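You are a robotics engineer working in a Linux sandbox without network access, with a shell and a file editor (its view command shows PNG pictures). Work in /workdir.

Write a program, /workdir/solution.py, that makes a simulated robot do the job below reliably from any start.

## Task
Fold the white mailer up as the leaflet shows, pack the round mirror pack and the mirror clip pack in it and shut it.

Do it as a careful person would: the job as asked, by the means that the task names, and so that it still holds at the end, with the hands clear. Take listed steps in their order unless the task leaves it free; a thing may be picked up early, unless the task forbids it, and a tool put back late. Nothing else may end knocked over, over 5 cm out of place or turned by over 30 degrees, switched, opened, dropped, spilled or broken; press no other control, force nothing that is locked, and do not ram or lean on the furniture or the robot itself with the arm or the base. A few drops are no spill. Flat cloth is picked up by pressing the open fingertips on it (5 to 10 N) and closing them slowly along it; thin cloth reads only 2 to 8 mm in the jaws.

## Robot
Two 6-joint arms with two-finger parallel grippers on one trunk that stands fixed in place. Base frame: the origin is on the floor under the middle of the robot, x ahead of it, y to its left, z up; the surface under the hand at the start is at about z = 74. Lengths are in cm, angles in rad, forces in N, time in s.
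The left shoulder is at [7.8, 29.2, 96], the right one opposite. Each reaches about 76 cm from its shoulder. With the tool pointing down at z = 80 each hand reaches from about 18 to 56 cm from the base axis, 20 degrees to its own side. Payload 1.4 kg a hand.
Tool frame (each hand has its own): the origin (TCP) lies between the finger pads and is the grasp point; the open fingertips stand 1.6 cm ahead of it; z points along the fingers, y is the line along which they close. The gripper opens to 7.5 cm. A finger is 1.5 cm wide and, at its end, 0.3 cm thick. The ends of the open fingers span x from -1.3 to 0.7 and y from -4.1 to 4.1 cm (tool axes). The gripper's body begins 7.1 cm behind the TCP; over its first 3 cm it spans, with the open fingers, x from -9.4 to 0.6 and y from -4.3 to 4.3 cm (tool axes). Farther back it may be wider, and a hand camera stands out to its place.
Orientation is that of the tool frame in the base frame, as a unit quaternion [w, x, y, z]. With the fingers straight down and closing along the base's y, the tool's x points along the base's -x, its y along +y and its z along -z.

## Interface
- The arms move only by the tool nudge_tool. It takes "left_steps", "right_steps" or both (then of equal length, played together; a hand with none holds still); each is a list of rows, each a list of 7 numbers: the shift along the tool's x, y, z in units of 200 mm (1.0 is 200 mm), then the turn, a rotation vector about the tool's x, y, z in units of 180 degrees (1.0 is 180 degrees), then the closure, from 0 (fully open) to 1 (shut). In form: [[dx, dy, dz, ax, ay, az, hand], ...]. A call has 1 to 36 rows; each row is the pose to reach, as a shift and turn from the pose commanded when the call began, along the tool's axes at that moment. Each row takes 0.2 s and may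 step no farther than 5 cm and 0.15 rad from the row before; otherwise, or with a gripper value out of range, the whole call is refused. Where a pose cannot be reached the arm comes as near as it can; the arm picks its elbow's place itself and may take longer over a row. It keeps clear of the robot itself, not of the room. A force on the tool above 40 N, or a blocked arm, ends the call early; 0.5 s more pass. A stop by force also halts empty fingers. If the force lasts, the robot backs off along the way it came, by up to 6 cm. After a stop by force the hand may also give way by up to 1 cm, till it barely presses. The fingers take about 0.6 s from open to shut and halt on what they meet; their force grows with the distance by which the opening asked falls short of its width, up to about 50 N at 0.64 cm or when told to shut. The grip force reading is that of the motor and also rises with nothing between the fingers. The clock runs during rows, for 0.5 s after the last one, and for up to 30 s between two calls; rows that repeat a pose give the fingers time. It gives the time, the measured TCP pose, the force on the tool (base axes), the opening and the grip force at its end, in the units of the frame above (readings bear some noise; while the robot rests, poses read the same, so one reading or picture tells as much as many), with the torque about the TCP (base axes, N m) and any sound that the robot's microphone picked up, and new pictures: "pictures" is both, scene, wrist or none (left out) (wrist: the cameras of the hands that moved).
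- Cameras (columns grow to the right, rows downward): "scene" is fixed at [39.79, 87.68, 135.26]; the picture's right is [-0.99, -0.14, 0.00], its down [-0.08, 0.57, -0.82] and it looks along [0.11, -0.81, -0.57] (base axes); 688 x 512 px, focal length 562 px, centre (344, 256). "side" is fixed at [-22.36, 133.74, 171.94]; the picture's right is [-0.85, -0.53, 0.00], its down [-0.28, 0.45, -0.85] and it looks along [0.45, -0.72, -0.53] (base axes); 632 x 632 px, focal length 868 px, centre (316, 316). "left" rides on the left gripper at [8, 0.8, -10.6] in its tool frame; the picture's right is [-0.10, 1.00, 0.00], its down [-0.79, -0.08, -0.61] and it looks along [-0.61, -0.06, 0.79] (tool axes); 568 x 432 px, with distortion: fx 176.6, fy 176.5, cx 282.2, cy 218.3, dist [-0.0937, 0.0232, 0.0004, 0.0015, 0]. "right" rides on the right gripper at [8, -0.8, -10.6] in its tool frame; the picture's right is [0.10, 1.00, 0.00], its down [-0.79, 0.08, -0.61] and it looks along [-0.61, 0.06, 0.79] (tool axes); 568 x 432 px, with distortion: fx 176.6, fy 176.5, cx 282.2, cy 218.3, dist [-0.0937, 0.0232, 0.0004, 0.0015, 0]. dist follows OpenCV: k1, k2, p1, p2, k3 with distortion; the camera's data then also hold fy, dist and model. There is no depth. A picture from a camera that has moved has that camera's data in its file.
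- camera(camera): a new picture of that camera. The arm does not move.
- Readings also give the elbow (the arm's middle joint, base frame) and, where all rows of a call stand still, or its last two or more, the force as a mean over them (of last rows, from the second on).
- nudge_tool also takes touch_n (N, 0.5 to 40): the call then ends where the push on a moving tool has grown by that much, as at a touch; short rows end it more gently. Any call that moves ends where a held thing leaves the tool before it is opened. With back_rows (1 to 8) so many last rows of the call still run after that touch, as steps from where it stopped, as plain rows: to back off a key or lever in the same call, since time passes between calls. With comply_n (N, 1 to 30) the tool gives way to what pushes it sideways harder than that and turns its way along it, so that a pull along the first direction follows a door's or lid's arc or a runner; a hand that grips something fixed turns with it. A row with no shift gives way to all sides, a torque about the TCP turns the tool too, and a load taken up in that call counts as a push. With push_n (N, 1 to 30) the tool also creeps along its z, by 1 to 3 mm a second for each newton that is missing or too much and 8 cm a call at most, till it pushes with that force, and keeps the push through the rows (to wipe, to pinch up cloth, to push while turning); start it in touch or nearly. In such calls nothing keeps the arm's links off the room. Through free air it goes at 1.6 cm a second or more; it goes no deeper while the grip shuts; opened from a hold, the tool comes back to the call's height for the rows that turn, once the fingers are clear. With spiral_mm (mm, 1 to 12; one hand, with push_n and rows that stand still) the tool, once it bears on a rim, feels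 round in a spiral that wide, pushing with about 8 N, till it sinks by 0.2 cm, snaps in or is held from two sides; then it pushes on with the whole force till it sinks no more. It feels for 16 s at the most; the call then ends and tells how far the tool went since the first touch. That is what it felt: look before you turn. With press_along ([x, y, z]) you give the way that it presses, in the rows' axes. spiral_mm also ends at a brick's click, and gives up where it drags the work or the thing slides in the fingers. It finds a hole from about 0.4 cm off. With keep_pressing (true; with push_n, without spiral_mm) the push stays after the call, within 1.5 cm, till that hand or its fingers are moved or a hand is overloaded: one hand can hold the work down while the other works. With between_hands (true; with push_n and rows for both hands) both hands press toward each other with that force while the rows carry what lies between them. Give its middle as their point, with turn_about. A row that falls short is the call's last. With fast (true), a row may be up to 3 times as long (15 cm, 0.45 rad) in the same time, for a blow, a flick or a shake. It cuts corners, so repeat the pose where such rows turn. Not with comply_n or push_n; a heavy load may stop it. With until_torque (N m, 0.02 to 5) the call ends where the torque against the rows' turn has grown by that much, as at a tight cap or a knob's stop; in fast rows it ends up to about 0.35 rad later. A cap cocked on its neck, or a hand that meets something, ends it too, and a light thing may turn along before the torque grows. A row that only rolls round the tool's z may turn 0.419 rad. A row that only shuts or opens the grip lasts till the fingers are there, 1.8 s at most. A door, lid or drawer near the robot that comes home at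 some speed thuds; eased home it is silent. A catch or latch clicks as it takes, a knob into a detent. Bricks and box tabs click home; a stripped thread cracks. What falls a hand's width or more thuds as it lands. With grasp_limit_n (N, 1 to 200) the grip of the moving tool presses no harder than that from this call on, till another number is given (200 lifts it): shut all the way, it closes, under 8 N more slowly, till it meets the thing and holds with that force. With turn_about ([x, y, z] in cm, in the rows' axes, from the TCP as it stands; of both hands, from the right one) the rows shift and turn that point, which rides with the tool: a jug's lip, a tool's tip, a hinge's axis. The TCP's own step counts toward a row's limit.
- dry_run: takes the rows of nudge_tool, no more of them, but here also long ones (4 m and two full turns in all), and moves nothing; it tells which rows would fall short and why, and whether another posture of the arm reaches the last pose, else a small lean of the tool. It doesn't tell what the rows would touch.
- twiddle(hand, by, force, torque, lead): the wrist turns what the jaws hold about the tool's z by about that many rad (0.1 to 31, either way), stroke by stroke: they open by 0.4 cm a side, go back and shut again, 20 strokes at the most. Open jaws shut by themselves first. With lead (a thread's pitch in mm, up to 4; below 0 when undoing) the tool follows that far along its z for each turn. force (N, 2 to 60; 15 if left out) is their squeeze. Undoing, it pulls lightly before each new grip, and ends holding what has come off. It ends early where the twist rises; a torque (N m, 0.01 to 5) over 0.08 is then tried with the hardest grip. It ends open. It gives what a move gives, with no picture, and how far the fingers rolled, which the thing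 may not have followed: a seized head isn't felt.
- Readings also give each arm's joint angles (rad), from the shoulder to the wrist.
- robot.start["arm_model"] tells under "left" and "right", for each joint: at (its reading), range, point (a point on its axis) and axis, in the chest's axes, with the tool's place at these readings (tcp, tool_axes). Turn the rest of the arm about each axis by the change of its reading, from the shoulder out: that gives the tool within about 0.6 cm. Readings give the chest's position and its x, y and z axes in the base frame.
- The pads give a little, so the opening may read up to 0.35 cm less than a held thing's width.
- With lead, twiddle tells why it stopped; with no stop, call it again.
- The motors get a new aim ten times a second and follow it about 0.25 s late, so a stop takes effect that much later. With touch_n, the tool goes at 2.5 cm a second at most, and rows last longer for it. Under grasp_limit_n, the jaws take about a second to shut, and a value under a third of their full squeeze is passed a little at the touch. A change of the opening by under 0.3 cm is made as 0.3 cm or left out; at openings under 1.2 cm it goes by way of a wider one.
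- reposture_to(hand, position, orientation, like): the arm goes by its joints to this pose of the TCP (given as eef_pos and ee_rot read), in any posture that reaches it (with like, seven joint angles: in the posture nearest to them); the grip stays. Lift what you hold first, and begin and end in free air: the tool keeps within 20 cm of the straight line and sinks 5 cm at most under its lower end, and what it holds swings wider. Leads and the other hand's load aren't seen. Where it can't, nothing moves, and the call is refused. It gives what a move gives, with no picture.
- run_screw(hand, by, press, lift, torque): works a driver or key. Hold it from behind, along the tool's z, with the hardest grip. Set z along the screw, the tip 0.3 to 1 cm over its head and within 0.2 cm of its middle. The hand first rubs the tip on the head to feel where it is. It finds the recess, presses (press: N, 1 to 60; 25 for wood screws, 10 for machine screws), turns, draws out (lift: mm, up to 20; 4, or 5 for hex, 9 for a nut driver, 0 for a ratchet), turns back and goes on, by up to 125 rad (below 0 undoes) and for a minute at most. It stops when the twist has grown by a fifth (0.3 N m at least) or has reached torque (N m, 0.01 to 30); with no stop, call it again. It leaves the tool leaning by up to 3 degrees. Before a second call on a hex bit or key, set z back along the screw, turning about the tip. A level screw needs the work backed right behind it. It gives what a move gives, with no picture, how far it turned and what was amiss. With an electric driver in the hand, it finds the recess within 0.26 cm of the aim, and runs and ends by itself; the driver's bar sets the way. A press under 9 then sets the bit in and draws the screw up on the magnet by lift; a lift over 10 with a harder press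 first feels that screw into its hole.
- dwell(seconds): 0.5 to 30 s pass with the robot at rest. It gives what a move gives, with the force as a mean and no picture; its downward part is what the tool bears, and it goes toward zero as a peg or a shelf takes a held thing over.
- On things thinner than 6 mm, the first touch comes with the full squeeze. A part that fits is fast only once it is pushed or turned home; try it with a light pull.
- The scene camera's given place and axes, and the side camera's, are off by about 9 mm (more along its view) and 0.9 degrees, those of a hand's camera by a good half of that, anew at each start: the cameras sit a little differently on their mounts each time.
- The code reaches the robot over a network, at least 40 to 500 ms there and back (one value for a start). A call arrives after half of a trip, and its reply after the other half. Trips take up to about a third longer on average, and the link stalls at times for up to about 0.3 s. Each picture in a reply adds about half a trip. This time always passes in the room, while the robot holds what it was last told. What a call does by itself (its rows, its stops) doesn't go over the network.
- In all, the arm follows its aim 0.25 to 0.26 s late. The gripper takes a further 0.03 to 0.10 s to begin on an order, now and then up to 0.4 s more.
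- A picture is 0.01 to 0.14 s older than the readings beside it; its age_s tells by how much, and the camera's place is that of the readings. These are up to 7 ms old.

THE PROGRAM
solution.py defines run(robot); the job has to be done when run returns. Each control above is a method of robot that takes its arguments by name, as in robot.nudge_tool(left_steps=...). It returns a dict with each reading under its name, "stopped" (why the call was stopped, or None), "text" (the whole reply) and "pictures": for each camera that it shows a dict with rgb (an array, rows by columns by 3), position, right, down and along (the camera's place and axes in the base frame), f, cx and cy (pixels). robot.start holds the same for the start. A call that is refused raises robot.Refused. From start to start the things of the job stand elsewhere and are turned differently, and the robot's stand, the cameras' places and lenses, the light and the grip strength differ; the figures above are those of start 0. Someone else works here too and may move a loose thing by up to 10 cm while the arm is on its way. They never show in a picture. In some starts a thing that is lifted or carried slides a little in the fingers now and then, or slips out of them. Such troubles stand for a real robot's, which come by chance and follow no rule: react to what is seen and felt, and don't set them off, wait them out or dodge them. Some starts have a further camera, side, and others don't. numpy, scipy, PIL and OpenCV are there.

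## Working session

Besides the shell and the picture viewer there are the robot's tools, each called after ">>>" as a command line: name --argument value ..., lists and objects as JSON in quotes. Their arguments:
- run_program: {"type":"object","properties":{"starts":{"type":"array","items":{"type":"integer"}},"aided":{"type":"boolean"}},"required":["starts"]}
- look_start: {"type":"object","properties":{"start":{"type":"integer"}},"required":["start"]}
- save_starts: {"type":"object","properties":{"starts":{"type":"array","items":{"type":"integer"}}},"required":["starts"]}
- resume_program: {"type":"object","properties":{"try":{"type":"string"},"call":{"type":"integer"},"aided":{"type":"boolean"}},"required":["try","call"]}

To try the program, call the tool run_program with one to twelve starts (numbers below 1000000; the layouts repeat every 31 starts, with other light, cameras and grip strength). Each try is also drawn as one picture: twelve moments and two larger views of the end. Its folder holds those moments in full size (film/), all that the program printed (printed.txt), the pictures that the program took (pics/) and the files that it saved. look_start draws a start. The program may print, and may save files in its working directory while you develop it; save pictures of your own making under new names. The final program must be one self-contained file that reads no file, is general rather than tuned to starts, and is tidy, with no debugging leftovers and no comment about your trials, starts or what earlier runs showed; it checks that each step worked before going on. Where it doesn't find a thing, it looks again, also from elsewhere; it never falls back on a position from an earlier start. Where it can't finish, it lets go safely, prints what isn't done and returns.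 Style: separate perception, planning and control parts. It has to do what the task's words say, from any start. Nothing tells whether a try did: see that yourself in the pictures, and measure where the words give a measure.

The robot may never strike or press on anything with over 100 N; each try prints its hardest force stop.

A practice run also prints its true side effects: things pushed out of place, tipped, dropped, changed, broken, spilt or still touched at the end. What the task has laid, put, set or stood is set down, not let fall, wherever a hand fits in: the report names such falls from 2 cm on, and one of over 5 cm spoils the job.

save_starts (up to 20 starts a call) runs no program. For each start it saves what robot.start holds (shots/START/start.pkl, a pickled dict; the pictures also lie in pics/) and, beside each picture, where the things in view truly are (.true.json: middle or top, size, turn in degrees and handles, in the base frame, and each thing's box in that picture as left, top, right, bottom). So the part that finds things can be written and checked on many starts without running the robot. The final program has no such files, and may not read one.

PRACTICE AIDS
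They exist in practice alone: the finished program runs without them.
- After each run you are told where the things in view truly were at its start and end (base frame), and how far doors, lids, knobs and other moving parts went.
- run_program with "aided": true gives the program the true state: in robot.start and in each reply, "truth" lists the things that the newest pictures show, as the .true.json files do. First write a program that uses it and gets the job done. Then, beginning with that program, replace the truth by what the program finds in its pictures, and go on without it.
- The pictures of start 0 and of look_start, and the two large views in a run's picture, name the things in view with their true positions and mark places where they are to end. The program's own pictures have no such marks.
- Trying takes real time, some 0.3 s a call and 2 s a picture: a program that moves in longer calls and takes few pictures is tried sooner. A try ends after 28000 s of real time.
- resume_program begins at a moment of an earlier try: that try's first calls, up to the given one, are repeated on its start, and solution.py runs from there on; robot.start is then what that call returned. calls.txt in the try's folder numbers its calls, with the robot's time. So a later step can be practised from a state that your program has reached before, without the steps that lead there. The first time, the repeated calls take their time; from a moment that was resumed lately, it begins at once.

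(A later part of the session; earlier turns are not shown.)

```bash
cd /workdir && cat src/3_planning.py
```

```text
# ======================================================================================
# Planning
#
# Routes are lists of waypoints in the mailer's frame. They are laid out for the left hand at
# work, with the right one helping; the control part mirrors them for the other side.
# ======================================================================================

@dataclass(frozen=True)
class Waypoint:
    """Brings a point of the tool to p (then on by shift); what is None stays as it is."""
    p: np.ndarray = None
    R: np.ndarray = None
    opening: float = None
    point: np.ndarray = field(default_factory=TIP.copy)
    shift: np.ndarray = field(default_factory=ZERO.copy)
    force: np.ndarray = field(default_factory=ZERO.copy)
    torque: np.ndarray = field(default_factory=ZERO.copy)
    speed: float = 3.0          # cm a row
    rows: int = 0               # spread over at least so many rows

    def but(self, *offset, **changes):
        return replace(self, **{'p': self.p + offset, **changes} if offset else changes)

    def pushing(self, force, flex=0.08):
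        """With a force, and aimed ahead by what the arm bends under it (cm/N)."""
        return replace(self, p=self.p + flex * force, force=force)


def by(*shift, **rest):
    return Waypoint(shift=vec(*shift), **rest)


def leaning(yaw=0, toward=0, tilt=0):
    """Fingers down and turned by yaw, then swung by tilt toward a bearing."""
    return turn(turn(UP, toward) @ EY, -tilt) @ turn(UP, yaw) @ DOWN


def pointing(bearing, dip):
    """Fingers toward a bearing and below the horizontal by dip, the camera under them."""
    return turn(UP, bearing) @ turn(EY, dip - 90) @ DOWN


def tool_axes(fingers_along, jaws_along):
    z = fingers_along / np.linalg.norm(fingers_along)
    y = jaws_along - z * (jaws_along @ z)
    y = y / np.linalg.norm(y)
    return np.c_[cross(y, z), y, z]


def sin(degrees):
    return np.sin(np.radians(degrees))


def cos(degrees):
    return np.cos(np.radians(degrees))


def fingertip(side, opening, x=TIP[0]):
    """The end of the finger on the tool's +y (side > 0) or -y side."""
    return vec(x, np.sign(side) * opening / 2, TIP[2])


def touching(frame, name, spot, R, shape=np.vstack(fingers(0)), inside=False):
    """Where the fingertips are when the fingers' shape just touches a panel's outer (or inner) face."""
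    p = apply(frame, (*spot, 0))
    points = apply(inverse(frame) @ placing(TIP, p, R), shape)
    heights = np.r_[0, points[within(name, points, 0.05), 2]]
    return p + frame[:3, 2] * (CARD - heights.min() if inside else -heights.max())


def pressing(spot, R, force, height):
    """Shut fingers come down on the card and hold it against the table."""
    p = vec(*spot, 0)
    return [Waypoint(p + height * UP, R, 0), Waypoint(p + 1.2 * UP, speed=1.3), Waypoint(p, speed=0.4),
            Waypoint(force=-force * UP, speed=1)]


def letting_up(height):
    return [Waypoint(speed=1), by(0, 0, height)]


# ---- Where the hands wait and look from, and where the mailer has to stand ---------------------

STANDBY = Waypoint(vec(-6, 20, 17), pointing(0, 75), 0)
ASIDE = Waypoint(vec(33, 40, 16), pointing(0, 66), 0)     # in the robot's frame
SEARCH_TOUR = [ASIDE] + [Waypoint(vec(*p), pointing(bearing, dip), 0) for p, bearing, dip in (
    ((34, 18, 18), -20, 70), ((34, 48, 14), 40, 70), ((46, 34, 16), 0, 60), ((24, 45, 16), 70, 90))]
CALIBRATION_TOUR = [Waypoint(vec(*p), leaning(*lean), 0) for p, lean in (
    ((0, 8, 13), (0, 0, 0)), ((0, 8, 12), (-70, -60, 15)), ((3, 0, 7), (-45, -45, 30)), ((-4, 2, 7), (30, -60, 15)),
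    ((5, 14, 7), (50, 0, 20)), ((-2, 16, 7), (-30, 0, 0)), ((-6, 12, 9), (-90, -90, 25)), ((8, 6, 9), (0, -20, 25)))]


class Station(namedtuple('Station', 'x y heading slack')):
    def frame(self, table):
        return planar(self.x, self.y, self.heading, table)

    def holds(self, mailer):
        offset = (*(mailer.frame[:2, 3] - self[:2]), wrap(heading_of(mailer.frame) - self.heading))
        return (np.abs(offset) <= self.slack).all()


def front_overhangs(edge):
    """With a far table edge the front wall is taken from below instead of being levered up."""
    return edge > 28.5


def plan_stations(edge):
    """A place within the arms' reach for each kind of work, given the x of the table's near edge."""
    far = max(0, edge - 29)
    front = edge + 9.5 if front_overhangs(edge) else max(40.5, edge + 16)
    return {'back': Station(np.interp(edge, (24, 26, 29, 32), (33.5, 34.5, 35, 37)), 6.5 + 0.67 * far, 2.7 * far,
                            (1.7, 1.5, 4)),
            'front': Station(front, 1 + 1.2 * max(0, front - 40.5), 0, (1.2, 1.7, 4)),
            'sweep': Station(front, 1 + 1.2 * max(0, front - 40.5), 0, (2.5, 3, 7)),
            'tray': Station(39.8, 0, 0, (1.7, 2.5, 5)),
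            'lid flaps': Station(40.5, 0, 0, (2.5, 3, 6)),
            'tuck': Station(42, -2, 20, (2.5, 2.5, 4)),
            'shut': Station(np.clip(edge + 10, 38, 41), -3, 90, (2, 2.5, 5))}


def drag_grips(mailer, goal):
    """Ways to press on the two outer walls, far apart for leverage; the most upright first."""
    level = turn(UP, -heading_of(mailer.frame))
    x = -2 if mailer['back'] > 20 else np.clip(34 - min(mailer.frame[0, 3], goal[0, 3]), -2, 5)
    return [{role: Waypoint(vec(x, 14.5 * s, 0), level @ leaning(yaw * s, yaw * s, tilt)) for role, s in SIGN.items()}
            for yaw, tilt in ((-88, 5), (-80, 15), (-70, 25), (-60, 35))]


# ---- Lifting a flap that lies flat -----------------------------------------------------

Flap = namedtuple('Flap', 'hinge outward length lean lift room squeeze rest')
WING_FLAP = Flap(vec(20.5, WING_CREASE, 0), EY, WING_END - WING_CREASE, 30, 45, 0.5, 12, 3)
FRONT_FLAP = Flap(vec(-HALF_DEPTH, 4, 0), -EX, WALL, 20, 36, 0.8, 16, 10)
INNER_FLAP = Flap(vec(0, INNER_CREASE, 0), EY, INNER_END - INNER_CREASE, 16, 37, 0.7, 16, 5)


def astride(outward, lean, tip_over=1.5):
    """Jaws across a flap, the hand leaning along its crease and a little over its hinge."""
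    along, jaws = (EX, EY) if abs(outward[1]) > 0.5 else (-EY, EX)
    return turn(cross(UP, outward), tip_over) @ tool_axes(along * sin(lean) - UP * cos(lean), jaws)


def flap_pivot(flap, R, point, p, force):
    """The hand tips over about the finger that stands on the hinge, so the other one lifts the edge."""
    angles = [3, *np.linspace(0, flap.lift, int(flap.lift / 6) + 2)[1:]]
    return [Waypoint(p, turn(cross(flap.outward, UP), a) @ R, point=point, force=force, speed=0.25 if a < 4 else 1.3)
            for a in angles]


# ---- The back wall, by the lid's wing as a handle ----------------------------------------

def wing_handle(back, lid, wing, swivel, out=0.0, above=0.0):
    frame = panel_frames({'back': back, 'lid': lid, 'left wing': wing})['left wing']
    R = frame[:3, :3] @ tool_axes(vec(sin(swivel), -cos(swivel), 0), -UP)
    return Waypoint(apply(frame, (19.2, 12, CARD / 2 + above)) - out * R[:, 2], R)


def wing_scoop():
    """The lower finger slides under the lifted wing."""
    handle = wing_handle(0, 0, 30, wing_swivel(0), above=1.2)
    lower = fingertip(-handle.R[2, 1], 3.8)
    return [Waypoint(vec(18, 19, 7), handle.R, 3.75, lower), Waypoint(vec(19.5, 17, 3), point=lower),
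            Waypoint(vec(19.5, 16.5, 0.7), point=lower, speed=1), Waypoint(vec(19.5, 13.6, 0.7), point=lower, speed=0.7),
            handle.but(speed=0.7)]


def wing_loaded(back, lid, wing, swivel, wall_moment, lid_moment):
    """The handle with the wrench that bends the wall's and the lid's creases by these moments."""
    push = (wall_moment - lid_moment) / (WALL / 100)
    torque = (push * 0.058 * cos(lid) - lid_moment) * EY
    return wing_handle(back, lid, wing, swivel).pushing(push * vec(-sin(back), 0, cos(back)), 0.06).but(
        torque=torque, speed=1)


def wing_swivel(back):
    return np.interp(back, (0, 100), (14, -28))


def wing_approach(mailer):
    """The open jaws come round a wing that stands clear of the table."""
    state = mailer['back'], mailer['lid'], mailer['left wing'], wing_swivel(mailer['back'])
    return [wing_handle(*state, out=7).but(0, 0, 3, opening=5), wing_handle(*state, out=7), wing_handle(*state).but(speed=1)]


def back_wall_overfold(start, top):
    """Up with the lid straight, then on beyond upright with the lid bent back."""
    up = [wing_loaded(a, 3, np.interp(a, (40, 100), (30, 10)), wing_swivel(a), 0.1 + a / 300, 0.05 + a / 600)
          for a in (15, 30, 45, 60, 75, 90, 102) if a > start]
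    return up + [wing_loaded(a, 105 - a, 6, -28, 0.1 + a / 350, (105 - a) / 220) for a in (115, 128, top)]


def back_wall_return():
    return [wing_loaded(*state, 0) for state in ((140, -38, 6, -28, 0.3), (120, -32, 8, -28, 0.15),
                                                 (100, -25, 10, -25, 0), (88, -22, 10, -22, 0))]


# ---- The front wall ----------------------------------------------------------------------

def front_edge(start, angle, share=1.0, depth=1.1, out=0.0, speed=1.0):
    """The outer finger behind the front wall's free edge, which lies `depth` up the finger."""
    tip_over, opening, push, pull = (np.interp(angle, (10, 45, 65, 85, 105, 125, 145), row) for row in (
        (22, 22, 20, 15, 10, 5, 5), (7.5, 7.5, 6, 4.9, 4.9, 4.9, 4.9), (3, 4, 5.5, 6.5, 7.5, 8, 9), (3, 2, 2, 4, 4, 2, 0)))
    up, normal = vec(-cos(angle), 0, sin(angle)), vec(sin(angle), 0, cos(angle))
    slope = max(angle, 90 - tip_over)
    p = vec(-HALF_DEPTH - out, 3.5, CARD / 2) + WALL * up - CARD / 2 * normal - depth * vec(-cos(slope), 0, sin(slope))
    force = share * (push * np.clip((angle - start) / 15, 0, 1) * normal - pull * up)
    waypoint = Waypoint(p, astride(-EX, 33, tip_over), opening, fingertip(-1, opening, 0.3), speed=speed)
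    waypoint = waypoint.pushing(force, 0.06)
    return waypoint.but(0, 0, max(0.0, 0.3 - waypoint.p[2])) if angle > 90 else waypoint


def front_wall_sweep(start, top):
    """The way in under the edge, the overfold and the way back."""
    approach = [front_edge(start, start, 0, -5, 1.2, 3), front_edge(start, start, 0, -2, 1.2, 2),
                front_edge(start, start, 0, 1, 0.8, 0.7)]
    fold = [front_edge(start, start, speed=0.4), front_edge(start, start + 4, speed=0.3)]
    fold += [front_edge(start, a, speed=0.6 if a < 40 else 1) for a in np.linspace(start + 15, top, 6)]
    back = [front_edge(start, top * part, share) for part, share in ((0.88, 0.5), (0.74, 0.1), (0.6, 0), (0.48, 0))]
    return approach, fold, back


def front_wall_ease(angle):
    """Shut fingers push the front wall back out from inside."""
    R = astride(-EX, 25, 0)
    p = touching(panel_frames({'front': angle})['front'], 'front', (-11.8, 6), R, inside=True)
    start = Waypoint(p + 3.5 * EX, R, 0)
    return [start.but(0, 0, 6), start.but(speed=1.5), Waypoint(p, speed=0.8), start.but(speed=1), start.but(0, 0, 6)]


# ---- Ears and side walls -----------------------------------------------------------------

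EAR_STATIONS = (-45, 0, 60, 135)
EAR_LEANS = {'front': ((55, 0, 15), (58, -15, 16), (60, -70, 15), (55, -100, 12)),
             'back': ((40, -80, 40), (60, -90, 35), (65, -90, 28), (60, -45, 22))}


def ear_fold(mailer, wall, top):
    """Shut fingers sweep an ear in, well beyond square. Gives the fold and the way back."""
    name, behind = f'left {wall} ear', wall == 'back'
    start = mailer[name]

    def at(angle, share=1.0, off=0.0, speed=1.2):
        frame = panel_frames({'front': 86, 'back': 85, name: angle})[name]
        R = leaning(*(np.interp(angle, EAR_STATIONS, column) for column in np.transpose(EAR_LEANS[wall])))
        spot = (9.85 if behind else -9.85, EAR_CREASE + np.interp(angle, EAR_STATIONS, (4.8, 4.8, 4.4, 3.9)))
        force = share * (0.4 + 1.4 * (angle - start) / (140 - start)) * frame[:3, 2]
        return Waypoint(touching(frame, name, spot, R) - off * frame[:3, 2], R, 0, speed=speed).pushing(force)

    first, last = at(start, 0, 1.2, 1.5), at(top / 2, 0, 0.7)
    approach = ([first.but(-7, 6.5, 6, speed=3), first.but(0, 4.5, 0)] if behind
                else [first.but(0, 0, 7, speed=3), first.but(0, 0, 4.5)])
    fold = [at(angle) for angle in np.linspace(start + 10, top, 12)]
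    return approach + [first] + fold, [at(top * 0.85, 0.5), at(top * 0.68, 0), last, last.but(-2 * behind, 2, 7)]


def ear_handle(mailer, wall, angle):
    """The jaws on an ear that is folded in, with its wall at this angle."""
    up = EX if wall == 'back' else -EX
    frame = panel_frames({**mailer.angles, wall: angle})[f'left {wall} ear']
    R = frame[:3, :3] @ tool_axes(-up - (0.5 if wall == 'back' else -0.15) * EY, -UP)
    return Waypoint(apply(frame, 11.2 * up + vec(0, EAR_CREASE + 3.8, CARD / 2)), R)


def over_side_wall(tilt):
    return turn(EY, -8) @ leaning(0, -90, tilt)


ROLL_STAGES = (     # outer wall, bend of the inner wall, the finger's place on it, tilt of the hand, widest opening
    (0, 13, 5.2, 50, 0), (3, 33, 5.2, 50, 0), (10, 58, 5.2, 45, 0), (24, 74, 5.1, 40, 2), (43, 86, 5, 35, 5),
    (62, 98, 5, 30, 7.4), (75, 116, 4.9, 24, 7.4), (80, 140, 4.8, 17, 7.4), (83, 163, 4.6, 10, 7.4))


def bend_of(mailer):
    return mailer['left top'] + mailer['left inner']


def side_wall_roll(mailer):
    """The inner finger rolls the inner wall over, while the outer one keeps the outer wall upright.

    Gives the approach and the roll, both from the stage at which the wall stands."""
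    def at(outer, bend, radius, tilt, widest, share=1.0, off=0.0):
        top = bend * (0.25 + 0.25 * (bend / 180) ** 2)
        frames = panel_frames({'left outer': outer, 'left top': top, 'left inner': bend - top})
        R, wall, inner = over_side_wall(tilt), frames['left outer'], frames['left inner']
        p = touching(inner, 'left inner', (-0.5, INNER_CREASE + radius), R, fingers(0)[1]) - off * inner[:3, 2]
        opening = np.clip((apply(wall, (0, 12, 0)) - p) @ wall[:3, 2] / (R[:, 1] @ wall[:3, 2]), 0, widest) if widest else 0
        push = share * (9 + 0.07 * bend) / radius
        force = -push * wall[:3, 1] if bend < 125 else vec(0, -1.5, -push * sin(bend))
        return Waypoint(p, R, opening, fingertip(-1, opening), speed=1).pushing(force)

    outer, bend = mailer['left outer'], bend_of(mailer)
    ahead = [stage for stage in ROLL_STAGES if stage[0] + stage[1] > outer + bend + 10]
    if outer > 78:
        return [Waypoint(vec(-0.3, 9, 11), over_side_wall(2), 7)], [Waypoint(vec(-0.3, 9, 5), speed=1)]
    if outer + bend > 45:
        first = at(outer, bend, *ahead[0][2:], share=0, off=1.5)
        return [first.but(0, 4, 4, speed=3), first], [at(*stage) for stage in ahead]
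    first = at(outer, bend, *ROLL_STAGES[0][2:])
    first = first.but(0, 0, max(0.0, 0.6 - first.p[2]))
    return [first.but(0, 4, 5, speed=3), first.but(0, 2.5, 0), first], [at(*stage) for stage in ahead]


# ---- The packs ---------------------------------------------------------------------------

GRASP_POINT = vec(-0.6, 0, 0.9)
PACK_SEATS = {'round mirror pack': (0.8, 4.3), 'mirror clip pack': (0.8, -3.7)}


def is_packed(pack, frame, mailer):
    """Whether a pack lies on the tray's floor, clear of the wings' way and of the strip behind the front wall."""
    x, y, _ = apply(inverse(mailer.frame) @ frame, pack_corners(pack)).T
    return x.min() > -2.9 and x.max() < HALF_DEPTH and np.abs(y).max() < 9.1


def work_area(frames):
    """Map over GRID of what the mailer sweeps between these frames, and the hands beside it."""
    swept = [footprint(between(a, b, u, ZERO), GRID, 6.5) for a, b in zip(frames, frames[1:]) for u in np.linspace(0, 1, 5)]
    beside = (GRID_X > 30) & (np.abs(GRID_Y) < 42)
    return np.any(swept, axis=0) | beside | ((GRID_X > 43) & (GRID_Y > 0) & (GRID_Y < 50))


def cell_of(p):
    return tuple(np.clip(np.round((p[:2] - GRID[0, 0]) / CELL).astype(int), 0, np.array(GRID_X.shape) - 1))


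def parking_spot(ground, taken, here, shoulder):
    """The handiest free spot that a pack can be carried to in a straight line, or None."""
    ground = ground | (np.linalg.norm(GRID - here[:2], axis=-1) < 7.5) & ground.any(1)[:, None]
    ground = cv2.morphologyEx(ground.astype(np.uint8), cv2.MORPH_CLOSE, np.ones((4, 4), np.uint8))
    room = CELL * cv2.distanceTransform(ground, cv2.DIST_L2, 5)
    reach = np.linalg.norm(GRID - shoulder[:2], axis=-1)
    cost = np.linalg.norm(GRID - here[:2], axis=-1) + np.maximum(reach - 32, 0) - 2 * np.minimum(room, 9)
    usable = (room > 5) & ~taken & (reach > 20) & (reach < 42) & (GRID_X > 25)
    for spot in GRID[usable][np.argsort(cost[usable])]:
        if all(room[cell_of(p)] > 3 for p in np.linspace(here[:2], spot, 12)):
            return spot
    return None


def grasp_axes(pack, frame, shoulder):
    """Tool orientations with the jaws across a pack's width: upright ones first, then leaning outward."""
    period = 90 if pack.size[0] - pack.size[1] < 0.5 else 180
    outward = np.degrees(np.arctan2(*(frame[:2, 3] - shoulder[:2])[::-1]))
    handy = outward - 30
    yaws = sorted(handy + wrap(heading_of(frame) - handy, period) + vec(-1, 0, 1) * period, key=lambda a: abs(a - handy))
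    return [(yaw, leaning(yaw, outward, tilt)) for tilt in (0, 8, 16, 24, 32) for yaw in yaws if abs(yaw - outward) < 112]


def hovering(p, R):
    return Waypoint(p + 7.5 * UP, R, SPAN, GRASP_POINT)


def reaching_for(p, R):
    """Open jaws come down round a pack that lies at p."""
    grasp = Waypoint(p + 1.1 * UP, R, SPAN, GRASP_POINT)
    return [grasp.but(0, 0, 2, speed=1.5), grasp.but(speed=0.6)]


def setting_down(p, R):
    seat = Waypoint(p + 1.1 * UP, R, point=GRASP_POINT)
    return [seat.but(0, 0, 1.5, speed=1.5), seat.but(speed=0.4, force=-2 * UP)]


# ---- The tuck flap and the wings -----------------------------------------------------------

def lid_frames(rise, tuck=0.0):
    """The frames with the lid `rise` above shut."""
    return panel_frames({'back': 91, 'lid': 89 - rise, 'tuck': tuck})


def rise_of(mailer):
    return 180 - mailer['back'] - mailer['lid']


def tuck_handle(rise, tuck, out=0.0):
    frame = lid_frames(rise, tuck)['tuck']
    R = frame[:3, :3] @ tool_axes(vec(-sin(18), -cos(18), 0), -UP)
    return Waypoint(apply(frame, (TUCK_CREASE + 3.8, 6, CARD / 2)) - out * R[:, 2], R)


def tuck_loaded(rise, tuck, share=1.0):
    """The handle with the wrench that bends the tuck's crease and leaves the lid's alone."""
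    moment = share * np.interp(tuck, (0, 15, 120), (0.04, 0.18, 0.42))
    lid, handle = lid_frames(rise)['lid'], tuck_handle(rise, tuck)
    force = -moment / 0.13 * lid[:3, 2]
    lever = handle.p - apply(lid, (TUCK_CREASE, 0, CARD / 2))
    return handle.but(force=force, torque=(-moment - cross(lever, force)[1] / 100) * EY, speed=1.3)


def tuck_crease(mailer, top):
    """The jaws take the tuck flap from the side. Gives the approach, the fold and the way back."""
    rise, start = rise_of(mailer), mailer['tuck']
    near = tuck_handle(rise, start, 7)
    approach = [Waypoint(near.p - 7 * EX, pointing(-60, 35), 6), near, tuck_handle(rise, start).but(speed=1.2)]
    fold = [tuck_loaded(*state) for state in ((99, 20), (99, 45), (103, 70), (109, top)) if state[1] > start]
    return approach, fold, [tuck_loaded(106, top - 17, 0.4), tuck_loaded(104, 0.6 * top, 0)]


def wing_grip(lid, wing, out=0.0):
    frame = panel_frames({'back': 89, 'lid': lid, 'left wing': wing})['left wing']
    R = frame[:3, :3] @ tool_axes(vec(-sin(25), -cos(25), 0), -UP)
    return Waypoint(apply(frame, (20.3, 11.6, CARD / 2)) - out * R[:, 2], R)


def wing_crease(mailer):
    """The jaws take the wing and turn it forward. Gives the approach, the fold and the way back."""
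    lid, start = 91 - rise_of(mailer), mailer['left wing']
    p = wing_grip(lid, start).p
    R = turn(EY, np.clip(1 - lid, -10, 10)) @ pointing(-76 + 0.7 * start, 25)
    approach = [Waypoint(p - 8 * R[:, 2] + vec(-5, 0, 3), pointing(-60, 40), 5.25), Waypoint(p - 7 * R[:, 2], R),
                Waypoint(p, speed=1.2), wing_grip(-10, max(22, start)).but(opening=1.9, speed=1)]
    fold = [wing_grip(-3, a).but(torque=0.001 * a * UP, speed=1.5) for a in np.linspace(max(35, start), 102, 5)]
    return approach, fold, [wing_grip(-3, a).but(speed=2) for a in (90, 75, 60)]


def wing_flatten(mailer, top):
    """The front finger sweeps the wing on and pinches it against the lid. Gives the fold and the way back."""
    lid, start = 91 - rise_of(mailer), mailer['left wing']
    R = turn(EY, np.clip(1 - lid, -10, 10)) @ pointing(-78, 21)

    def at(angle, share=1.0, out=0.0):
        frame = panel_frames({'back': 89, 'lid': lid, 'left wing': angle})['left wing']
        opening = np.interp(angle, (0, 60, 100, 130, 180), (3, 5.8, 5.6, 3.9, 0.6))
        p = apply(frame, (20.3, WING_CREASE + 4.2, -np.interp(angle, (0, 60, 110), (0.5, 0.3, 0)))) + out * EY
        force = -share * np.interp(angle, (50, 70, 110, 140, 170), (0.3, 1.2, 2.2, 1.5, 0)) * EY
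        return Waypoint(p, R, opening, fingertip(-R[0, 1], opening), speed=1).pushing(force)

    fold = [at(start, 0, 7).but(speed=3), at(start, 0, 1.2), at(start + 10)]
    fold += [at(a) for a in (80, 95, 115, 135, 155, top) if a > start + 10]
    return fold, [at(a, 0) for a in (150, 130, 110, 95)] + [at(90, 0, 7)]


# ---- Shutting the lid: the mailer stands sideways, its lid toward the left hand ----------------

def from_behind(dip):
    return turn(UP, 180) @ pointing(0, dip)


def sideways(frame):
    return bool(heading_of(frame) > 50)


def over_the_top():
    """The left hand's way from the front wall to behind the upright lid."""
    R = pointing(-120, 65)
    return [Waypoint(vec(-8, 6, 18), R, 0), Waypoint(vec(-6, 11, 27), R), Waypoint(vec(16, 11, 27), R, 0)]


def lid_push(start, rise, share=1.0):
    R = turn(UP, 15) @ from_behind(np.interp(rise, (0, 110), (72, 16)))
    frame = lid_frames(rise)['lid']
    force = share * np.interp(rise, (0, start - 15, start), (3.5, 1.3, 0)) * frame[:3, 2]
    return Waypoint(touching(frame, 'lid', (23, 0), R), R, 0, speed=1.2).pushing(force)


def wall_stop(wall, spot):
    """Open jaws against the outside of the front or the back wall, so that the box cannot slide."""
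    R = pointing(0, 38) if wall == 'front' else from_behind(36)
    return Waypoint(touching(panel_frames({wall: 90})[wall], wall, (spot, 0), R, np.vstack(fingers(SPAN))),
                    R, SPAN, speed=1)


def lid_corner(rise, tuck, lean=22, dip=None):
    """One finger on the tuck flap and one on the lid; with dip, the one on the lid alone."""
    frames = lid_frames(rise, tuck)
    on_tuck, on_lid = apply(frames['tuck'], (TUCK_CREASE + 4, 0, 0)), apply(frames['lid'], (TUCK_CREASE - 4, 0, 0))
    span, both = on_lid - on_tuck, dip is None
    if both:
        dip = min(90 - np.degrees(np.arctan2(span[2], span[0])), np.interp(rise, (36, 60), (90, 70)))
    R = turn(EY, dip - 90) @ turn(UP, -90) @ turn(EY, -lean) @ DOWN
    opening = min(np.linalg.norm(span), SPAN) if both else SPAN
    force = frames['lid'][:3, 2] * np.interp(rise, (0, 35, 55), (4, 1.5, 0))
    force = force + both * 0.06 * max(tuck - 50, 0) * frames['tuck'][:3, 2]
    finger = fingertip(-R[0, 1] if both else R[0, 1], opening, 0.45)
    return Waypoint(on_tuck if both else on_lid, R, opening, finger, speed=0.8).pushing(force, 0.06)
```

```bash
cd /workdir && cat src/4_control.py
```

```text
# ======================================================================================
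# Control
# ======================================================================================

Target = namedtuple('Target', 'pose opening wrench speed rows')
Row = namedtuple('Row', 'commands targets')
MOST_ROWS, LONGEST_ROW, WIDEST_TURN = 36, 4.9, 0.145


def read_pose(reply, name):
    w, x, y, z = reply[f'{name}_ee_rot']
    return pose(Rotation.from_quat((x, y, z, w)).as_matrix(), reply[f'{name}_eef_pos'])


class Hand:
    """One arm: what it reads, what it was last told, and how to tell it to reach true poses."""

    def __init__(self, name, start):
        self.name = name
        self.command = read_pose(start, name)
        mount = inverse(self.command) @ camera_pose(start['pictures'][name])
        self.arm = Arm(start['arm_model'][name], np.array(start['chest position']), mount)
        self.trend = np.zeros(6)        # the way each joint last moved
        self.read(start)
        self.target = Target(self.pose, self.opening, np.zeros(6), 0, 0)

    def read(self, reply):
        self.measured, self.opening = read_pose(reply, self.name), reply[f'{self.name}_opening']
        self.q = self.arm.solve(self.measured, np.array(reply[f'{self.name}_joint angles'])[Arm.JOINTS], true=False)[0]

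    @property
    def pose(self):
        return self.arm.true_chain(self.q)[0]

    def stay(self):
        self.target = Target(self.pose, self.target.opening, np.zeros(6), 0, 0)

    def commands(self, path):
        """For each target, the pose to ask for: ahead by the joints' friction and by their give."""
        arm, trend, commands = self.arm, self.trend, []
        last_q = arm.solve(self.target.pose, self.q)[0]
        last_give = arm.deflection(last_q, self.target.wrench)
        for target in path:
            q, miss = arm.solve(target.pose, last_q)
            if miss > 0.8:
                raise Trouble(f'a pose is out of the {self.name} arm\'s reach')
            give = arm.deflection(q, target.wrench)
            motion, ease = q - last_q + 0.1 * (give - last_give), 2 / max(target.rows, 1)
            trend = trend + np.clip(np.where(np.abs(motion) > 0.0003 * ease, np.sign(motion), trend) - trend, -ease, ease)
            aim = q + trend * arm.friction_lag(q) + give - Arm.DRIFT
            commands.append(arm.chain(np.clip(aim, arm.low + 0.01, arm.high - 0.01))[0])
            last_q, last_give = q, give
        return commands, trend

    def row(self, command, opening):
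        step = inverse(self.command) @ command
        return [float(v) for v in (*step[:3, 3] / 20, *to_rotvec(step[:3, :3]) / np.pi, np.clip(1 - opening / SPAN, 0, 1))]


def interpolate(routes):
    """Routes of targets, played together, as equally long paths with one target a row."""
    longest = max(map(len, routes))
    routes = [route + route[-1:] * (longest - len(route)) for route in routes]
    paths = [[] for _ in routes]
    for i in range(1, longest):
        count = 1
        for a, b in (route[i - 1:i + 1] for route in routes):
            distance, angle = gap(a.pose, b.pose)
            count = max(count, b.rows, distance / b.speed, angle / min(0.1, 0.08 * b.speed),
                        np.linalg.norm(b.wrench - a.wrench) / (3 * b.speed))
        for path, (a, b) in zip(paths, (route[i - 1:i + 1] for route in routes)):
            path += [Target(between(a.pose, b.pose, u, TIP), a.opening + u * (b.opening - a.opening),
                            a.wrench + u * (b.wrench - a.wrench), b.speed, b.rows)
                     for u in np.linspace(0, 1, int(np.ceil(count - 1e-6)) + 1)[1:]]
    return paths


def within_limits(last, rows):
    """The rows, with more put in wherever a command steps too far from the one before."""
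    steps = []
    for row in rows:
        parts = np.max([np.divide(gap(a, b), (LONGEST_ROW, WIDEST_TURN)) for a, b in zip(last, row.commands)])
        steps += [row._replace(commands=[between(a, b, u, ZERO) for a, b in zip(last, row.commands)])
                  for u in np.linspace(0, 1, int(parts) + 2)[1:]]
        last = row.commands
    return steps


class Motion:
    """All talk with the robot."""

    def __init__(self, robot):
        self.robot = robot
        self.hands = {name: Hand(name, robot.start) for name in HANDS}
        self.clicks = 0

    def call(self, tool, **arguments):
        try:
            reply = getattr(self.robot, tool)(**arguments)
        except self.robot.Refused as refusal:
            raise Trouble(f'{tool} was refused: {refusal}') from refusal
        if 'left_eef_pos' in reply:
            for hand in self.hands.values():
                hand.read(reply)
        self.clicks += sum(line.count('click') for line in reply['text'].splitlines() if line.startswith('heard'))
        return reply

    def wait(self, seconds):
        self.call('dwell', seconds=seconds)

    def view(self, name, picture=None):
        picture = picture or self.call('camera', camera=name)['pictures'][name]
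        own, other = self.hands[name], self.hands[OTHER[name]]
        solids = own.arm.solids(own.q, own.opening)[:-1] + other.arm.solids(other.q, other.opening)
        return View(picture, own.arm.camera(own.q), solids)

    def follow(self, routes, hold=1, grip=None):
        """Plays routes of targets (by hand's name); then `hold` rows stand still."""
        hands = [self.hands[name] for name in routes]
        paths = interpolate([[hand.target] + routes[hand.name] for hand in hands])
        commands, trends = zip(*(hand.commands(path) for hand, path in zip(hands, paths)))
        for hand, trend in zip(hands, trends):
            hand.trend = trend
        rows = [Row(*pair) for pair in zip(zip(*commands), zip(*paths))]
        rows += rows[-1:] * hold
        while rows:
            rows = within_limits([hand.command for hand in hands], rows)
            rows = rows[self.play(hands, rows[:MOST_ROWS], {} if grip is None else {'grasp_limit_n': grip}):]

    def play(self, hands, rows, options):
        """Sends rows to the robot, and tells how many of them are done."""
        steps = {f'{hand.name}_steps': [hand.row(row.commands[k], row.targets[k].opening) for row in rows]
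                 for k, hand in enumerate(hands)}
        reply = self.call('nudge_tool', **steps, **options)
        reason = reply['stopped'] or next((line for line in reply['text'].splitlines() if 'out of reach' in line), '')
        slip = re.search(r'row (\d+).*left the tool', reason)
        done = int(slip[1]) if slip else len(rows)
        for hand, command, target in zip(hands, *rows[done - 1]):
            hand.command, hand.target = hand.measured if reason else command, target
        # Card that slides off open jaws is reported like a dropped load, and does no harm.
        if reason and not (slip and any(hand.target.opening > 0.5 for hand in hands)):
            for hand in hands:
                hand.stay()
            raise Trouble(reason.split(';')[0])
        return done

    def anchor(self, name):
        """Makes sure, in free air, that the robot holds the very command that the hand believes."""
        hand = self.hands[name]
        x, y, z, w = Rotation.from_matrix(hand.command[:3, :3]).as_quat()
        self.call('reposture_to', hand=name, position=hand.command[:3, 3].tolist(),
                  orientation=[float(v) for v in (w, x, y, z)], like=np.insert(hand.q, 2, 0).tolist())


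class Work:
    """The hands as seen from a frame on the table; if mirrored, left and right change places."""

    def __init__(self, motion, frame, mirrored=False):
        self.motion, self.frame, self.wait = motion, frame, motion.wait
        self.flip = np.diag([1, -1 if mirrored else 1, 1, 1.0])
        self.hands = {role: motion.hands[OTHER[role] if mirrored else role] for role in HANDS}

    def local(self, M):
        return self.flip @ inverse(self.frame) @ M @ self.flip

    def tip(self, role, point=TIP):
        return apply(self.local(self.hands[role].pose), point)

    def aim(self, role):
        return self.local(self.hands[role].target.pose)

    def opening(self, role):
        return self.hands[role].opening

    def targets(self, role, route):
        M, opening, targets = self.aim(role), self.hands[role].target.opening, []
        to_base = (self.frame @ self.flip)[:3, :3]
        for w in route:
            M = placing(w.point, (apply(M, w.point) if w.p is None else w.p) + w.shift, M[:3, :3] if w.R is None else w.R)
            opening = opening if w.opening is None else w.opening
            wrench = np.r_[to_base @ w.force, self.flip[1, 1] * to_base @ w.torque]
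            targets.append(Target(self.frame @ self.flip @ M @ self.flip, opening, wrench, w.speed, w.rows))
        return targets

    def reaches(self, role, route):
        hand = self.hands[role]
        return all(hand.arm.reaches(target.pose, hand.q) for target in self.targets(role, route))

    def move(self, left=None, right=None, hold=1, grip=None):
        routes = {self.hands[role].name: self.targets(role, route if isinstance(route, list) else [route])
                  for role, route in zip(HANDS, (left, right)) if route is not None}
        self.motion.follow(routes, hold, grip)


# ---- Skills: each plays its routes and reacts to what the hands feel ----------------------------

def drag(work, mailer, frame, force=7):
    """Both hands press on the card and slide it to a new frame."""
    level, down, change = vec(1, 1, 0), -force * UP, inverse(mailer.frame) @ frame
    grips = [grip for grip in drag_grips(mailer, frame) if all(
        work.reaches(role, [w.but(0, 0, -2), w.but(0, 0, 8), w.but(p=apply(change, w.p) - 2 * UP)]) for role, w in grip.items())]
    if not grips:
        raise GiveUp('the mailer lies out of reach')
    work.move(*(pressing(w.p[:2], w.R, 0.6 * force, 10) for w in grips[0].values()))
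    goals, pull, distance = {role: apply(change, work.tip(role)) for role in HANDS}, 0.55, np.inf
    for _ in range(30):
        rests = {role: (goals[role] - work.tip(role)) * level for role in HANDS}
        distance, before = max(map(np.linalg.norm, rests.values())), distance
        pull = min(1.0, pull + 0.1 * (distance > before - 0.3))
        if distance < 0.5:
            break
        work.move(*(Waypoint(work.tip(role) + rest * min(1.1, 2 / distance), speed=0.8,
                             force=down + pull * force * rest / max(distance, 1)) for role, rest in rests.items()), hold=0)
    work.move(*([Waypoint(work.tip(role), force=down, speed=1)] + letting_up(8) for role in HANDS))


def tow(work, frame):
    """The left hand takes the front wall between its fingers and leads the mailer to a new frame."""
    grip = Waypoint(vec(-6.5, 2.5, 4), leaning(-90, -90, 20))
    if sideways(work.frame):
        work.move(over_the_top()[::-1])
    work.move([grip.but(0, 0, 9, opening=4.1), grip.but(speed=1.5)])
    work.move(Waypoint(opening=0), hold=6, grip=20)
    work = Work(work.motion, frame)
    work.move(grip.but(0, 0, 0.1, speed=1))
    work.move(Waypoint(opening=4.1), hold=2)
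    work.move([by(0, 0, 10)] + over_the_top() * sideways(frame))


def lift_flap(work, flap, tries, force=15):
    """Pinches a flat flap between its hinge and its edge, and levers the edge up."""
    R, down = astride(flap.outward, flap.lean), -force * UP
    room = flap.room + (0, 0.35, -0.25, 0.7)[tries % 4]
    middle = vec(TIP[0] - np.clip(5 * R[2, 0], -0.7, 0.7), 0, TIP[2])
    aim = place = flap.hinge + flap.outward * (flap.length + room - SPAN / 2)
    work.move([Waypoint(place + 9 * UP, R, SPAN, middle), Waypoint(place + 3 * UP, point=middle)])
    for retry in (True, True, False):
        work.move([Waypoint(aim + UP, point=middle, speed=1), Waypoint(aim, point=middle, speed=0.4),
                   Waypoint(force=down, speed=1)])
        error = (work.tip('left', middle) - place) @ flap.outward
        if abs(error) < 0.2 or not retry:
            break
        aim = aim - error * flap.outward
        work.move([Waypoint(speed=1.5), by(0, 0, 1.5, speed=1)])
    work.move(Waypoint(opening=SPAN - (room + error + 0.3), force=down), hold=4, grip=30)
    work.move(Waypoint(opening=flap.length - 1, force=down), grip=flap.squeeze)
    pivot = fingertip(-R[:, 1] @ flap.outward, work.opening('left'), middle[0])
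    work.move(flap_pivot(flap, R, pivot, apply(work.aim('left'), pivot) * (1, 1, 0) + 0.1 * UP, down))
    work.wait(flap.rest + 4 * tries)
    work.move([Waypoint(opening=SPAN, force=0.8 * down), Waypoint(speed=1), by(*(2 * flap.outward + 2.6 * UP), speed=1),
               by(*(3 * flap.outward + 5 * UP), R=R)])


def hold_floor(work, spot, R, force):
    work.move(right=pressing(spot, R, force, 10))


def raise_back_wall(work, mailer, top):
    hold_floor(work, (-2, -3), leaning(90, 10, 30), 16)
    work.move(wing_scoop() if mailer['back'] < 10 else wing_approach(mailer))
    work.move(Waypoint(opening=0), hold=8, grip=25)
    if not 0.08 < work.opening('left') < 0.8:
        raise Trouble('the jaws missed the wing')
    work.move(back_wall_overfold(mailer['back'], top))
    work.wait(25)
    work.move(back_wall_return())
    work.move(Waypoint(opening=4.5), hold=3)
    work.move(wing_handle(88, -22, 10, -22, out=7).but(speed=1.5))
    work.move(right=letting_up(10))


def raise_front_wall(work, mailer, top, force=17):
    def braced(route):
        work.move(route, [Waypoint(force=vec(-0.6 * w.force[0], 0, -force)) for w in route])

    approach, fold, back = front_wall_sweep(mailer['front'], top)
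    hold_floor(work, (2, -7.8), leaning(90, 85, 25), force)
    work.move(approach, grip=30)
    braced(fold)
    work.wait(25)
    braced(back)
    work.move(by(-1, 1, 6))
    work.move(right=letting_up(10))


def ease_front_wall(work, angle):
    hold_floor(work, (0, -6.5), leaning(90, 90, 22), 12)
    work.move(front_wall_ease(angle))
    work.move(right=letting_up(10))


def fold_ear(work, mailer, wall, top):
    fold, back = ear_fold(mailer, wall, top)
    hold_floor(work, (0, -5.5), leaning(90, 90, 20), 12)
    work.move(fold)
    work.wait(15)
    work.move(back)
    work.move(right=letting_up(10))


def right_wall(work, mailer, wall):
    """Pushes an ear down on the floor, which sets its wall upright."""
    grip = ear_handle(mailer, wall, mailer[wall])
    work.move([grip.but(-2, 0, 7, opening=3.6), grip.but(-0.5, 0, 3), grip.but(speed=1)])
    work.move(Waypoint(opening=0), hold=6, grip=8)
    work.move(ear_handle(mailer, wall, 92).but(force=-4 * UP, speed=0.4), hold=5)
    work.move(Waypoint(opening=3.6), hold=3)
    work.move([by(-0.5, 0, 3, speed=1.5), by(-2, 0, 4)])


def seat_side_wall(work):
    """A low, hard pinch brings the tabs over their slots; then the inner finger drags them in."""
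    outward = 5.5 * EY
    work.move([Waypoint(vec(-0.3, 10.1, 2.5), over_side_wall(2), 3.4, speed=0.8), Waypoint(vec(-0.3, 10.1, 0.9), speed=0.6)])
    work.move([Waypoint(vec(-0.3, 10.5, 0.9), opening=1.1, rows=8), Waypoint(opening=0, rows=3)], hold=6, grip=45)
    work.move(Waypoint(force=outward - 6 * UP, speed=1), hold=4, grip=9)
    work.move(Waypoint(opening=1.25, force=outward - 6 * UP), hold=2)
    work.move(by(0, 0, -0.5, force=outward - 16 * UP, rows=12), hold=2)
    work.move([Waypoint(opening=3, force=-12 * UP, rows=4), Waypoint(speed=1), Waypoint(vec(0, 10.2, 9.5), speed=1.5)])


def press_side_wall(work):
    work.move(Waypoint(vec(0, 10.2, 9.5), over_side_wall(2), 0), hold=8, grip=20)
    work.move([Waypoint(vec(0, 10.2, 7.1), speed=0.5), Waypoint(force=-20 * UP, speed=0.7)])
    work.move([Waypoint(speed=1.5), by(0, 0, 4)])


def close_side_wall(work, mailer):
    """Rolls a side wall over the ears and presses it down; tells whether its tabs clicked home."""
    clicks = work.motion.clicks
    hold_floor(work, (0, -5.5), leaning(90, 90, 20), 14)
    approach, roll = side_wall_roll(mailer)
    work.move(approach, grip=30)
    work.move(roll)
    seat_side_wall(work)
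    press_side_wall(work)
    work.move(right=letting_up(10))
    return work.motion.clicks > clicks


def choose_grasp(work, pack, frame):
    """The pack's place, its yaw as the jaws will hold it, and the tool's axes, within the arm's reach."""
    frame, shoulder = work.local(frame), work.local(pose(p=work.hands['left'].arm.points[1]))[:3, 3]
    p = frame[:3, 3]
    beyond = 1.5 * (p - shoulder) * (1, 1, 0) / np.linalg.norm((p - shoulder)[:2])
    for yaw, R in grasp_axes(pack, frame, shoulder):
        if work.reaches('left', [hovering(p + beyond + 5 * UP, R), *reaching_for(p + beyond, R)]):
            return p, yaw, R
    raise GiveUp(f'the {pack.name} lies out of reach')


def grasp_pack(work, pack, p, R):
    work.move(reaching_for(p, R))
    work.move(Waypoint(opening=0), hold=8, grip=25)
    check_hold(work, pack)


def check_hold(work, pack):
    if abs(work.opening('left') - pack.size[1]) > 0.6:
        raise Trouble(f'the {pack.name} is not in the jaws')


def carry_pack(work, pack, p, R, height):
    """Lifts the held pack so high, sets it down at p and lets go."""
    work.move([by(0, 0, 1.5, speed=1), by(0, 0, height - 1.5, speed=2)])
    check_hold(work, pack)
    work.move(Waypoint(p + (1.1 + height) * UP, R, point=GRASP_POINT, speed=2))
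    check_hold(work, pack)
    work.move(setting_down(p, R))
    work.move(Waypoint(opening=min(SPAN, pack.size[1] + 1.2)), hold=3)
    work.move(by(0, 0, max(height, 7), speed=2))


def hold_tray(work):
    hold_floor(work, (-3.4, -4), leaning(90, 72, 25), 16)


def crease_by_handle(work, routes, squeeze, rest):
    approach, fold, back = routes
    hold_tray(work)
    work.move(approach)
    work.move(Waypoint(opening=1.9, speed=1))
    work.move(Waypoint(opening=0), hold=6, grip=squeeze)
    if not 0.08 < work.opening('left') < 1.0:
        raise Trouble('the jaws missed the flap')
    work.move(fold)
    work.wait(rest)
    work.move(back)
    work.move(Waypoint(opening=3.5), hold=2)
    work.move(by(*(-7 * work.aim('left')[:3, 2])))
    work.move(right=letting_up(10))


def flatten_wing(work, mailer, top):
    fold, back = wing_flatten(mailer, top)
    hold_tray(work)
    work.move(fold, grip=20)
    work.wait(15)
    work.move(back)
    work.move(right=letting_up(10))


def lower_lid(work, mailer, depth):
    """The left hand swings the lid over from behind until it stays leaning forward."""
    start, stop = rise_of(mailer), wall_stop('front', -9.8)
    first = lid_push(start, start + 10)
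    work.move([first.but(4, 0, 3, speed=3), first])
    work.move(right=[stop.but(-5, 0, 4, speed=3), stop.but(-1.5, 0, 0, speed=3), stop])
    work.move([lid_push(start, rise) for rise in np.linspace(start, 60, 6)])
    work.move(right=by(-10, 0, 3))
    work.move([lid_push(start, rise) for rise in np.linspace(55, depth, 2)])
    work.wait(3)
    work.move([lid_push(start, rise, 0) for rise in (58, 70, 80)] + [Waypoint(vec(12, 0, 13), from_behind(45))])


class TuckGuide:
    """The right hand leads the lid's front corner, while the left one backs up the box."""

    def __init__(self, work):
        self.work, self.stop, self.extra = work, wall_stop('back', 12), ZERO

    def begin(self, mailer):
        corner = lid_corner(rise_of(mailer), mailer['tuck'])
        self.work.move([self.stop.but(3, 0, 1, speed=3), self.stop])
        self.work.move(right=[Waypoint(vec(-16, 0, 22), pointing(0, 70), SPAN), corner.but(0, 0, 3, speed=3),
                              corner.but(0, 0, 0.5)], grip=40)

    def brace(self, *route):
        counters = [-max(w.force[0] - 0.5, 0) * EX for w in route]
        self.work.move([self.stop.pushing(force, 0.05) for force in counters], list(route))

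    def lead(self, rise, tuck):
        corner = lid_corner(rise, tuck)
        corner = corner.but(*(0.1 * self.extra), force=corner.force + self.extra)
        self.brace(corner)
        behind = corner.p - self.work.tip('right', corner.point) + (self.work.tip('left') - self.stop.p) * EX
        self.extra = self.extra + np.clip(1.5 * behind * (1, 0, 1), -1.2, 1.2)

    def press_home(self):
        shut = lid_corner(0, 90, 15, 60)
        self.brace(lid_corner(20, 100, 15, 55), lid_corner(10, 90, 15, 58), shut, shut.but(force=-14 * UP))
        self.work.wait(25)

    def leave(self):
        self.work.move([Waypoint(), by(5, 0, 5)], [Waypoint(speed=1), by(0, 0, 6)])


def shut_lid(work, mailer, tuck_is_in):
    guide = TuckGuide(work)
    guide.begin(mailer)
    for rise, tuck in ((54, 58), (44, 62), (37, 72), (36, 86), (36, 100), (36, 112), (36, 114)):
        guide.lead(rise, tuck)
        tuck_is_in()
    for rise, tuck in ((28, 114), (21, 110)):
        guide.lead(rise, tuck)
        tuck_is_in()
    guide.press_home()
    guide.leave()
```

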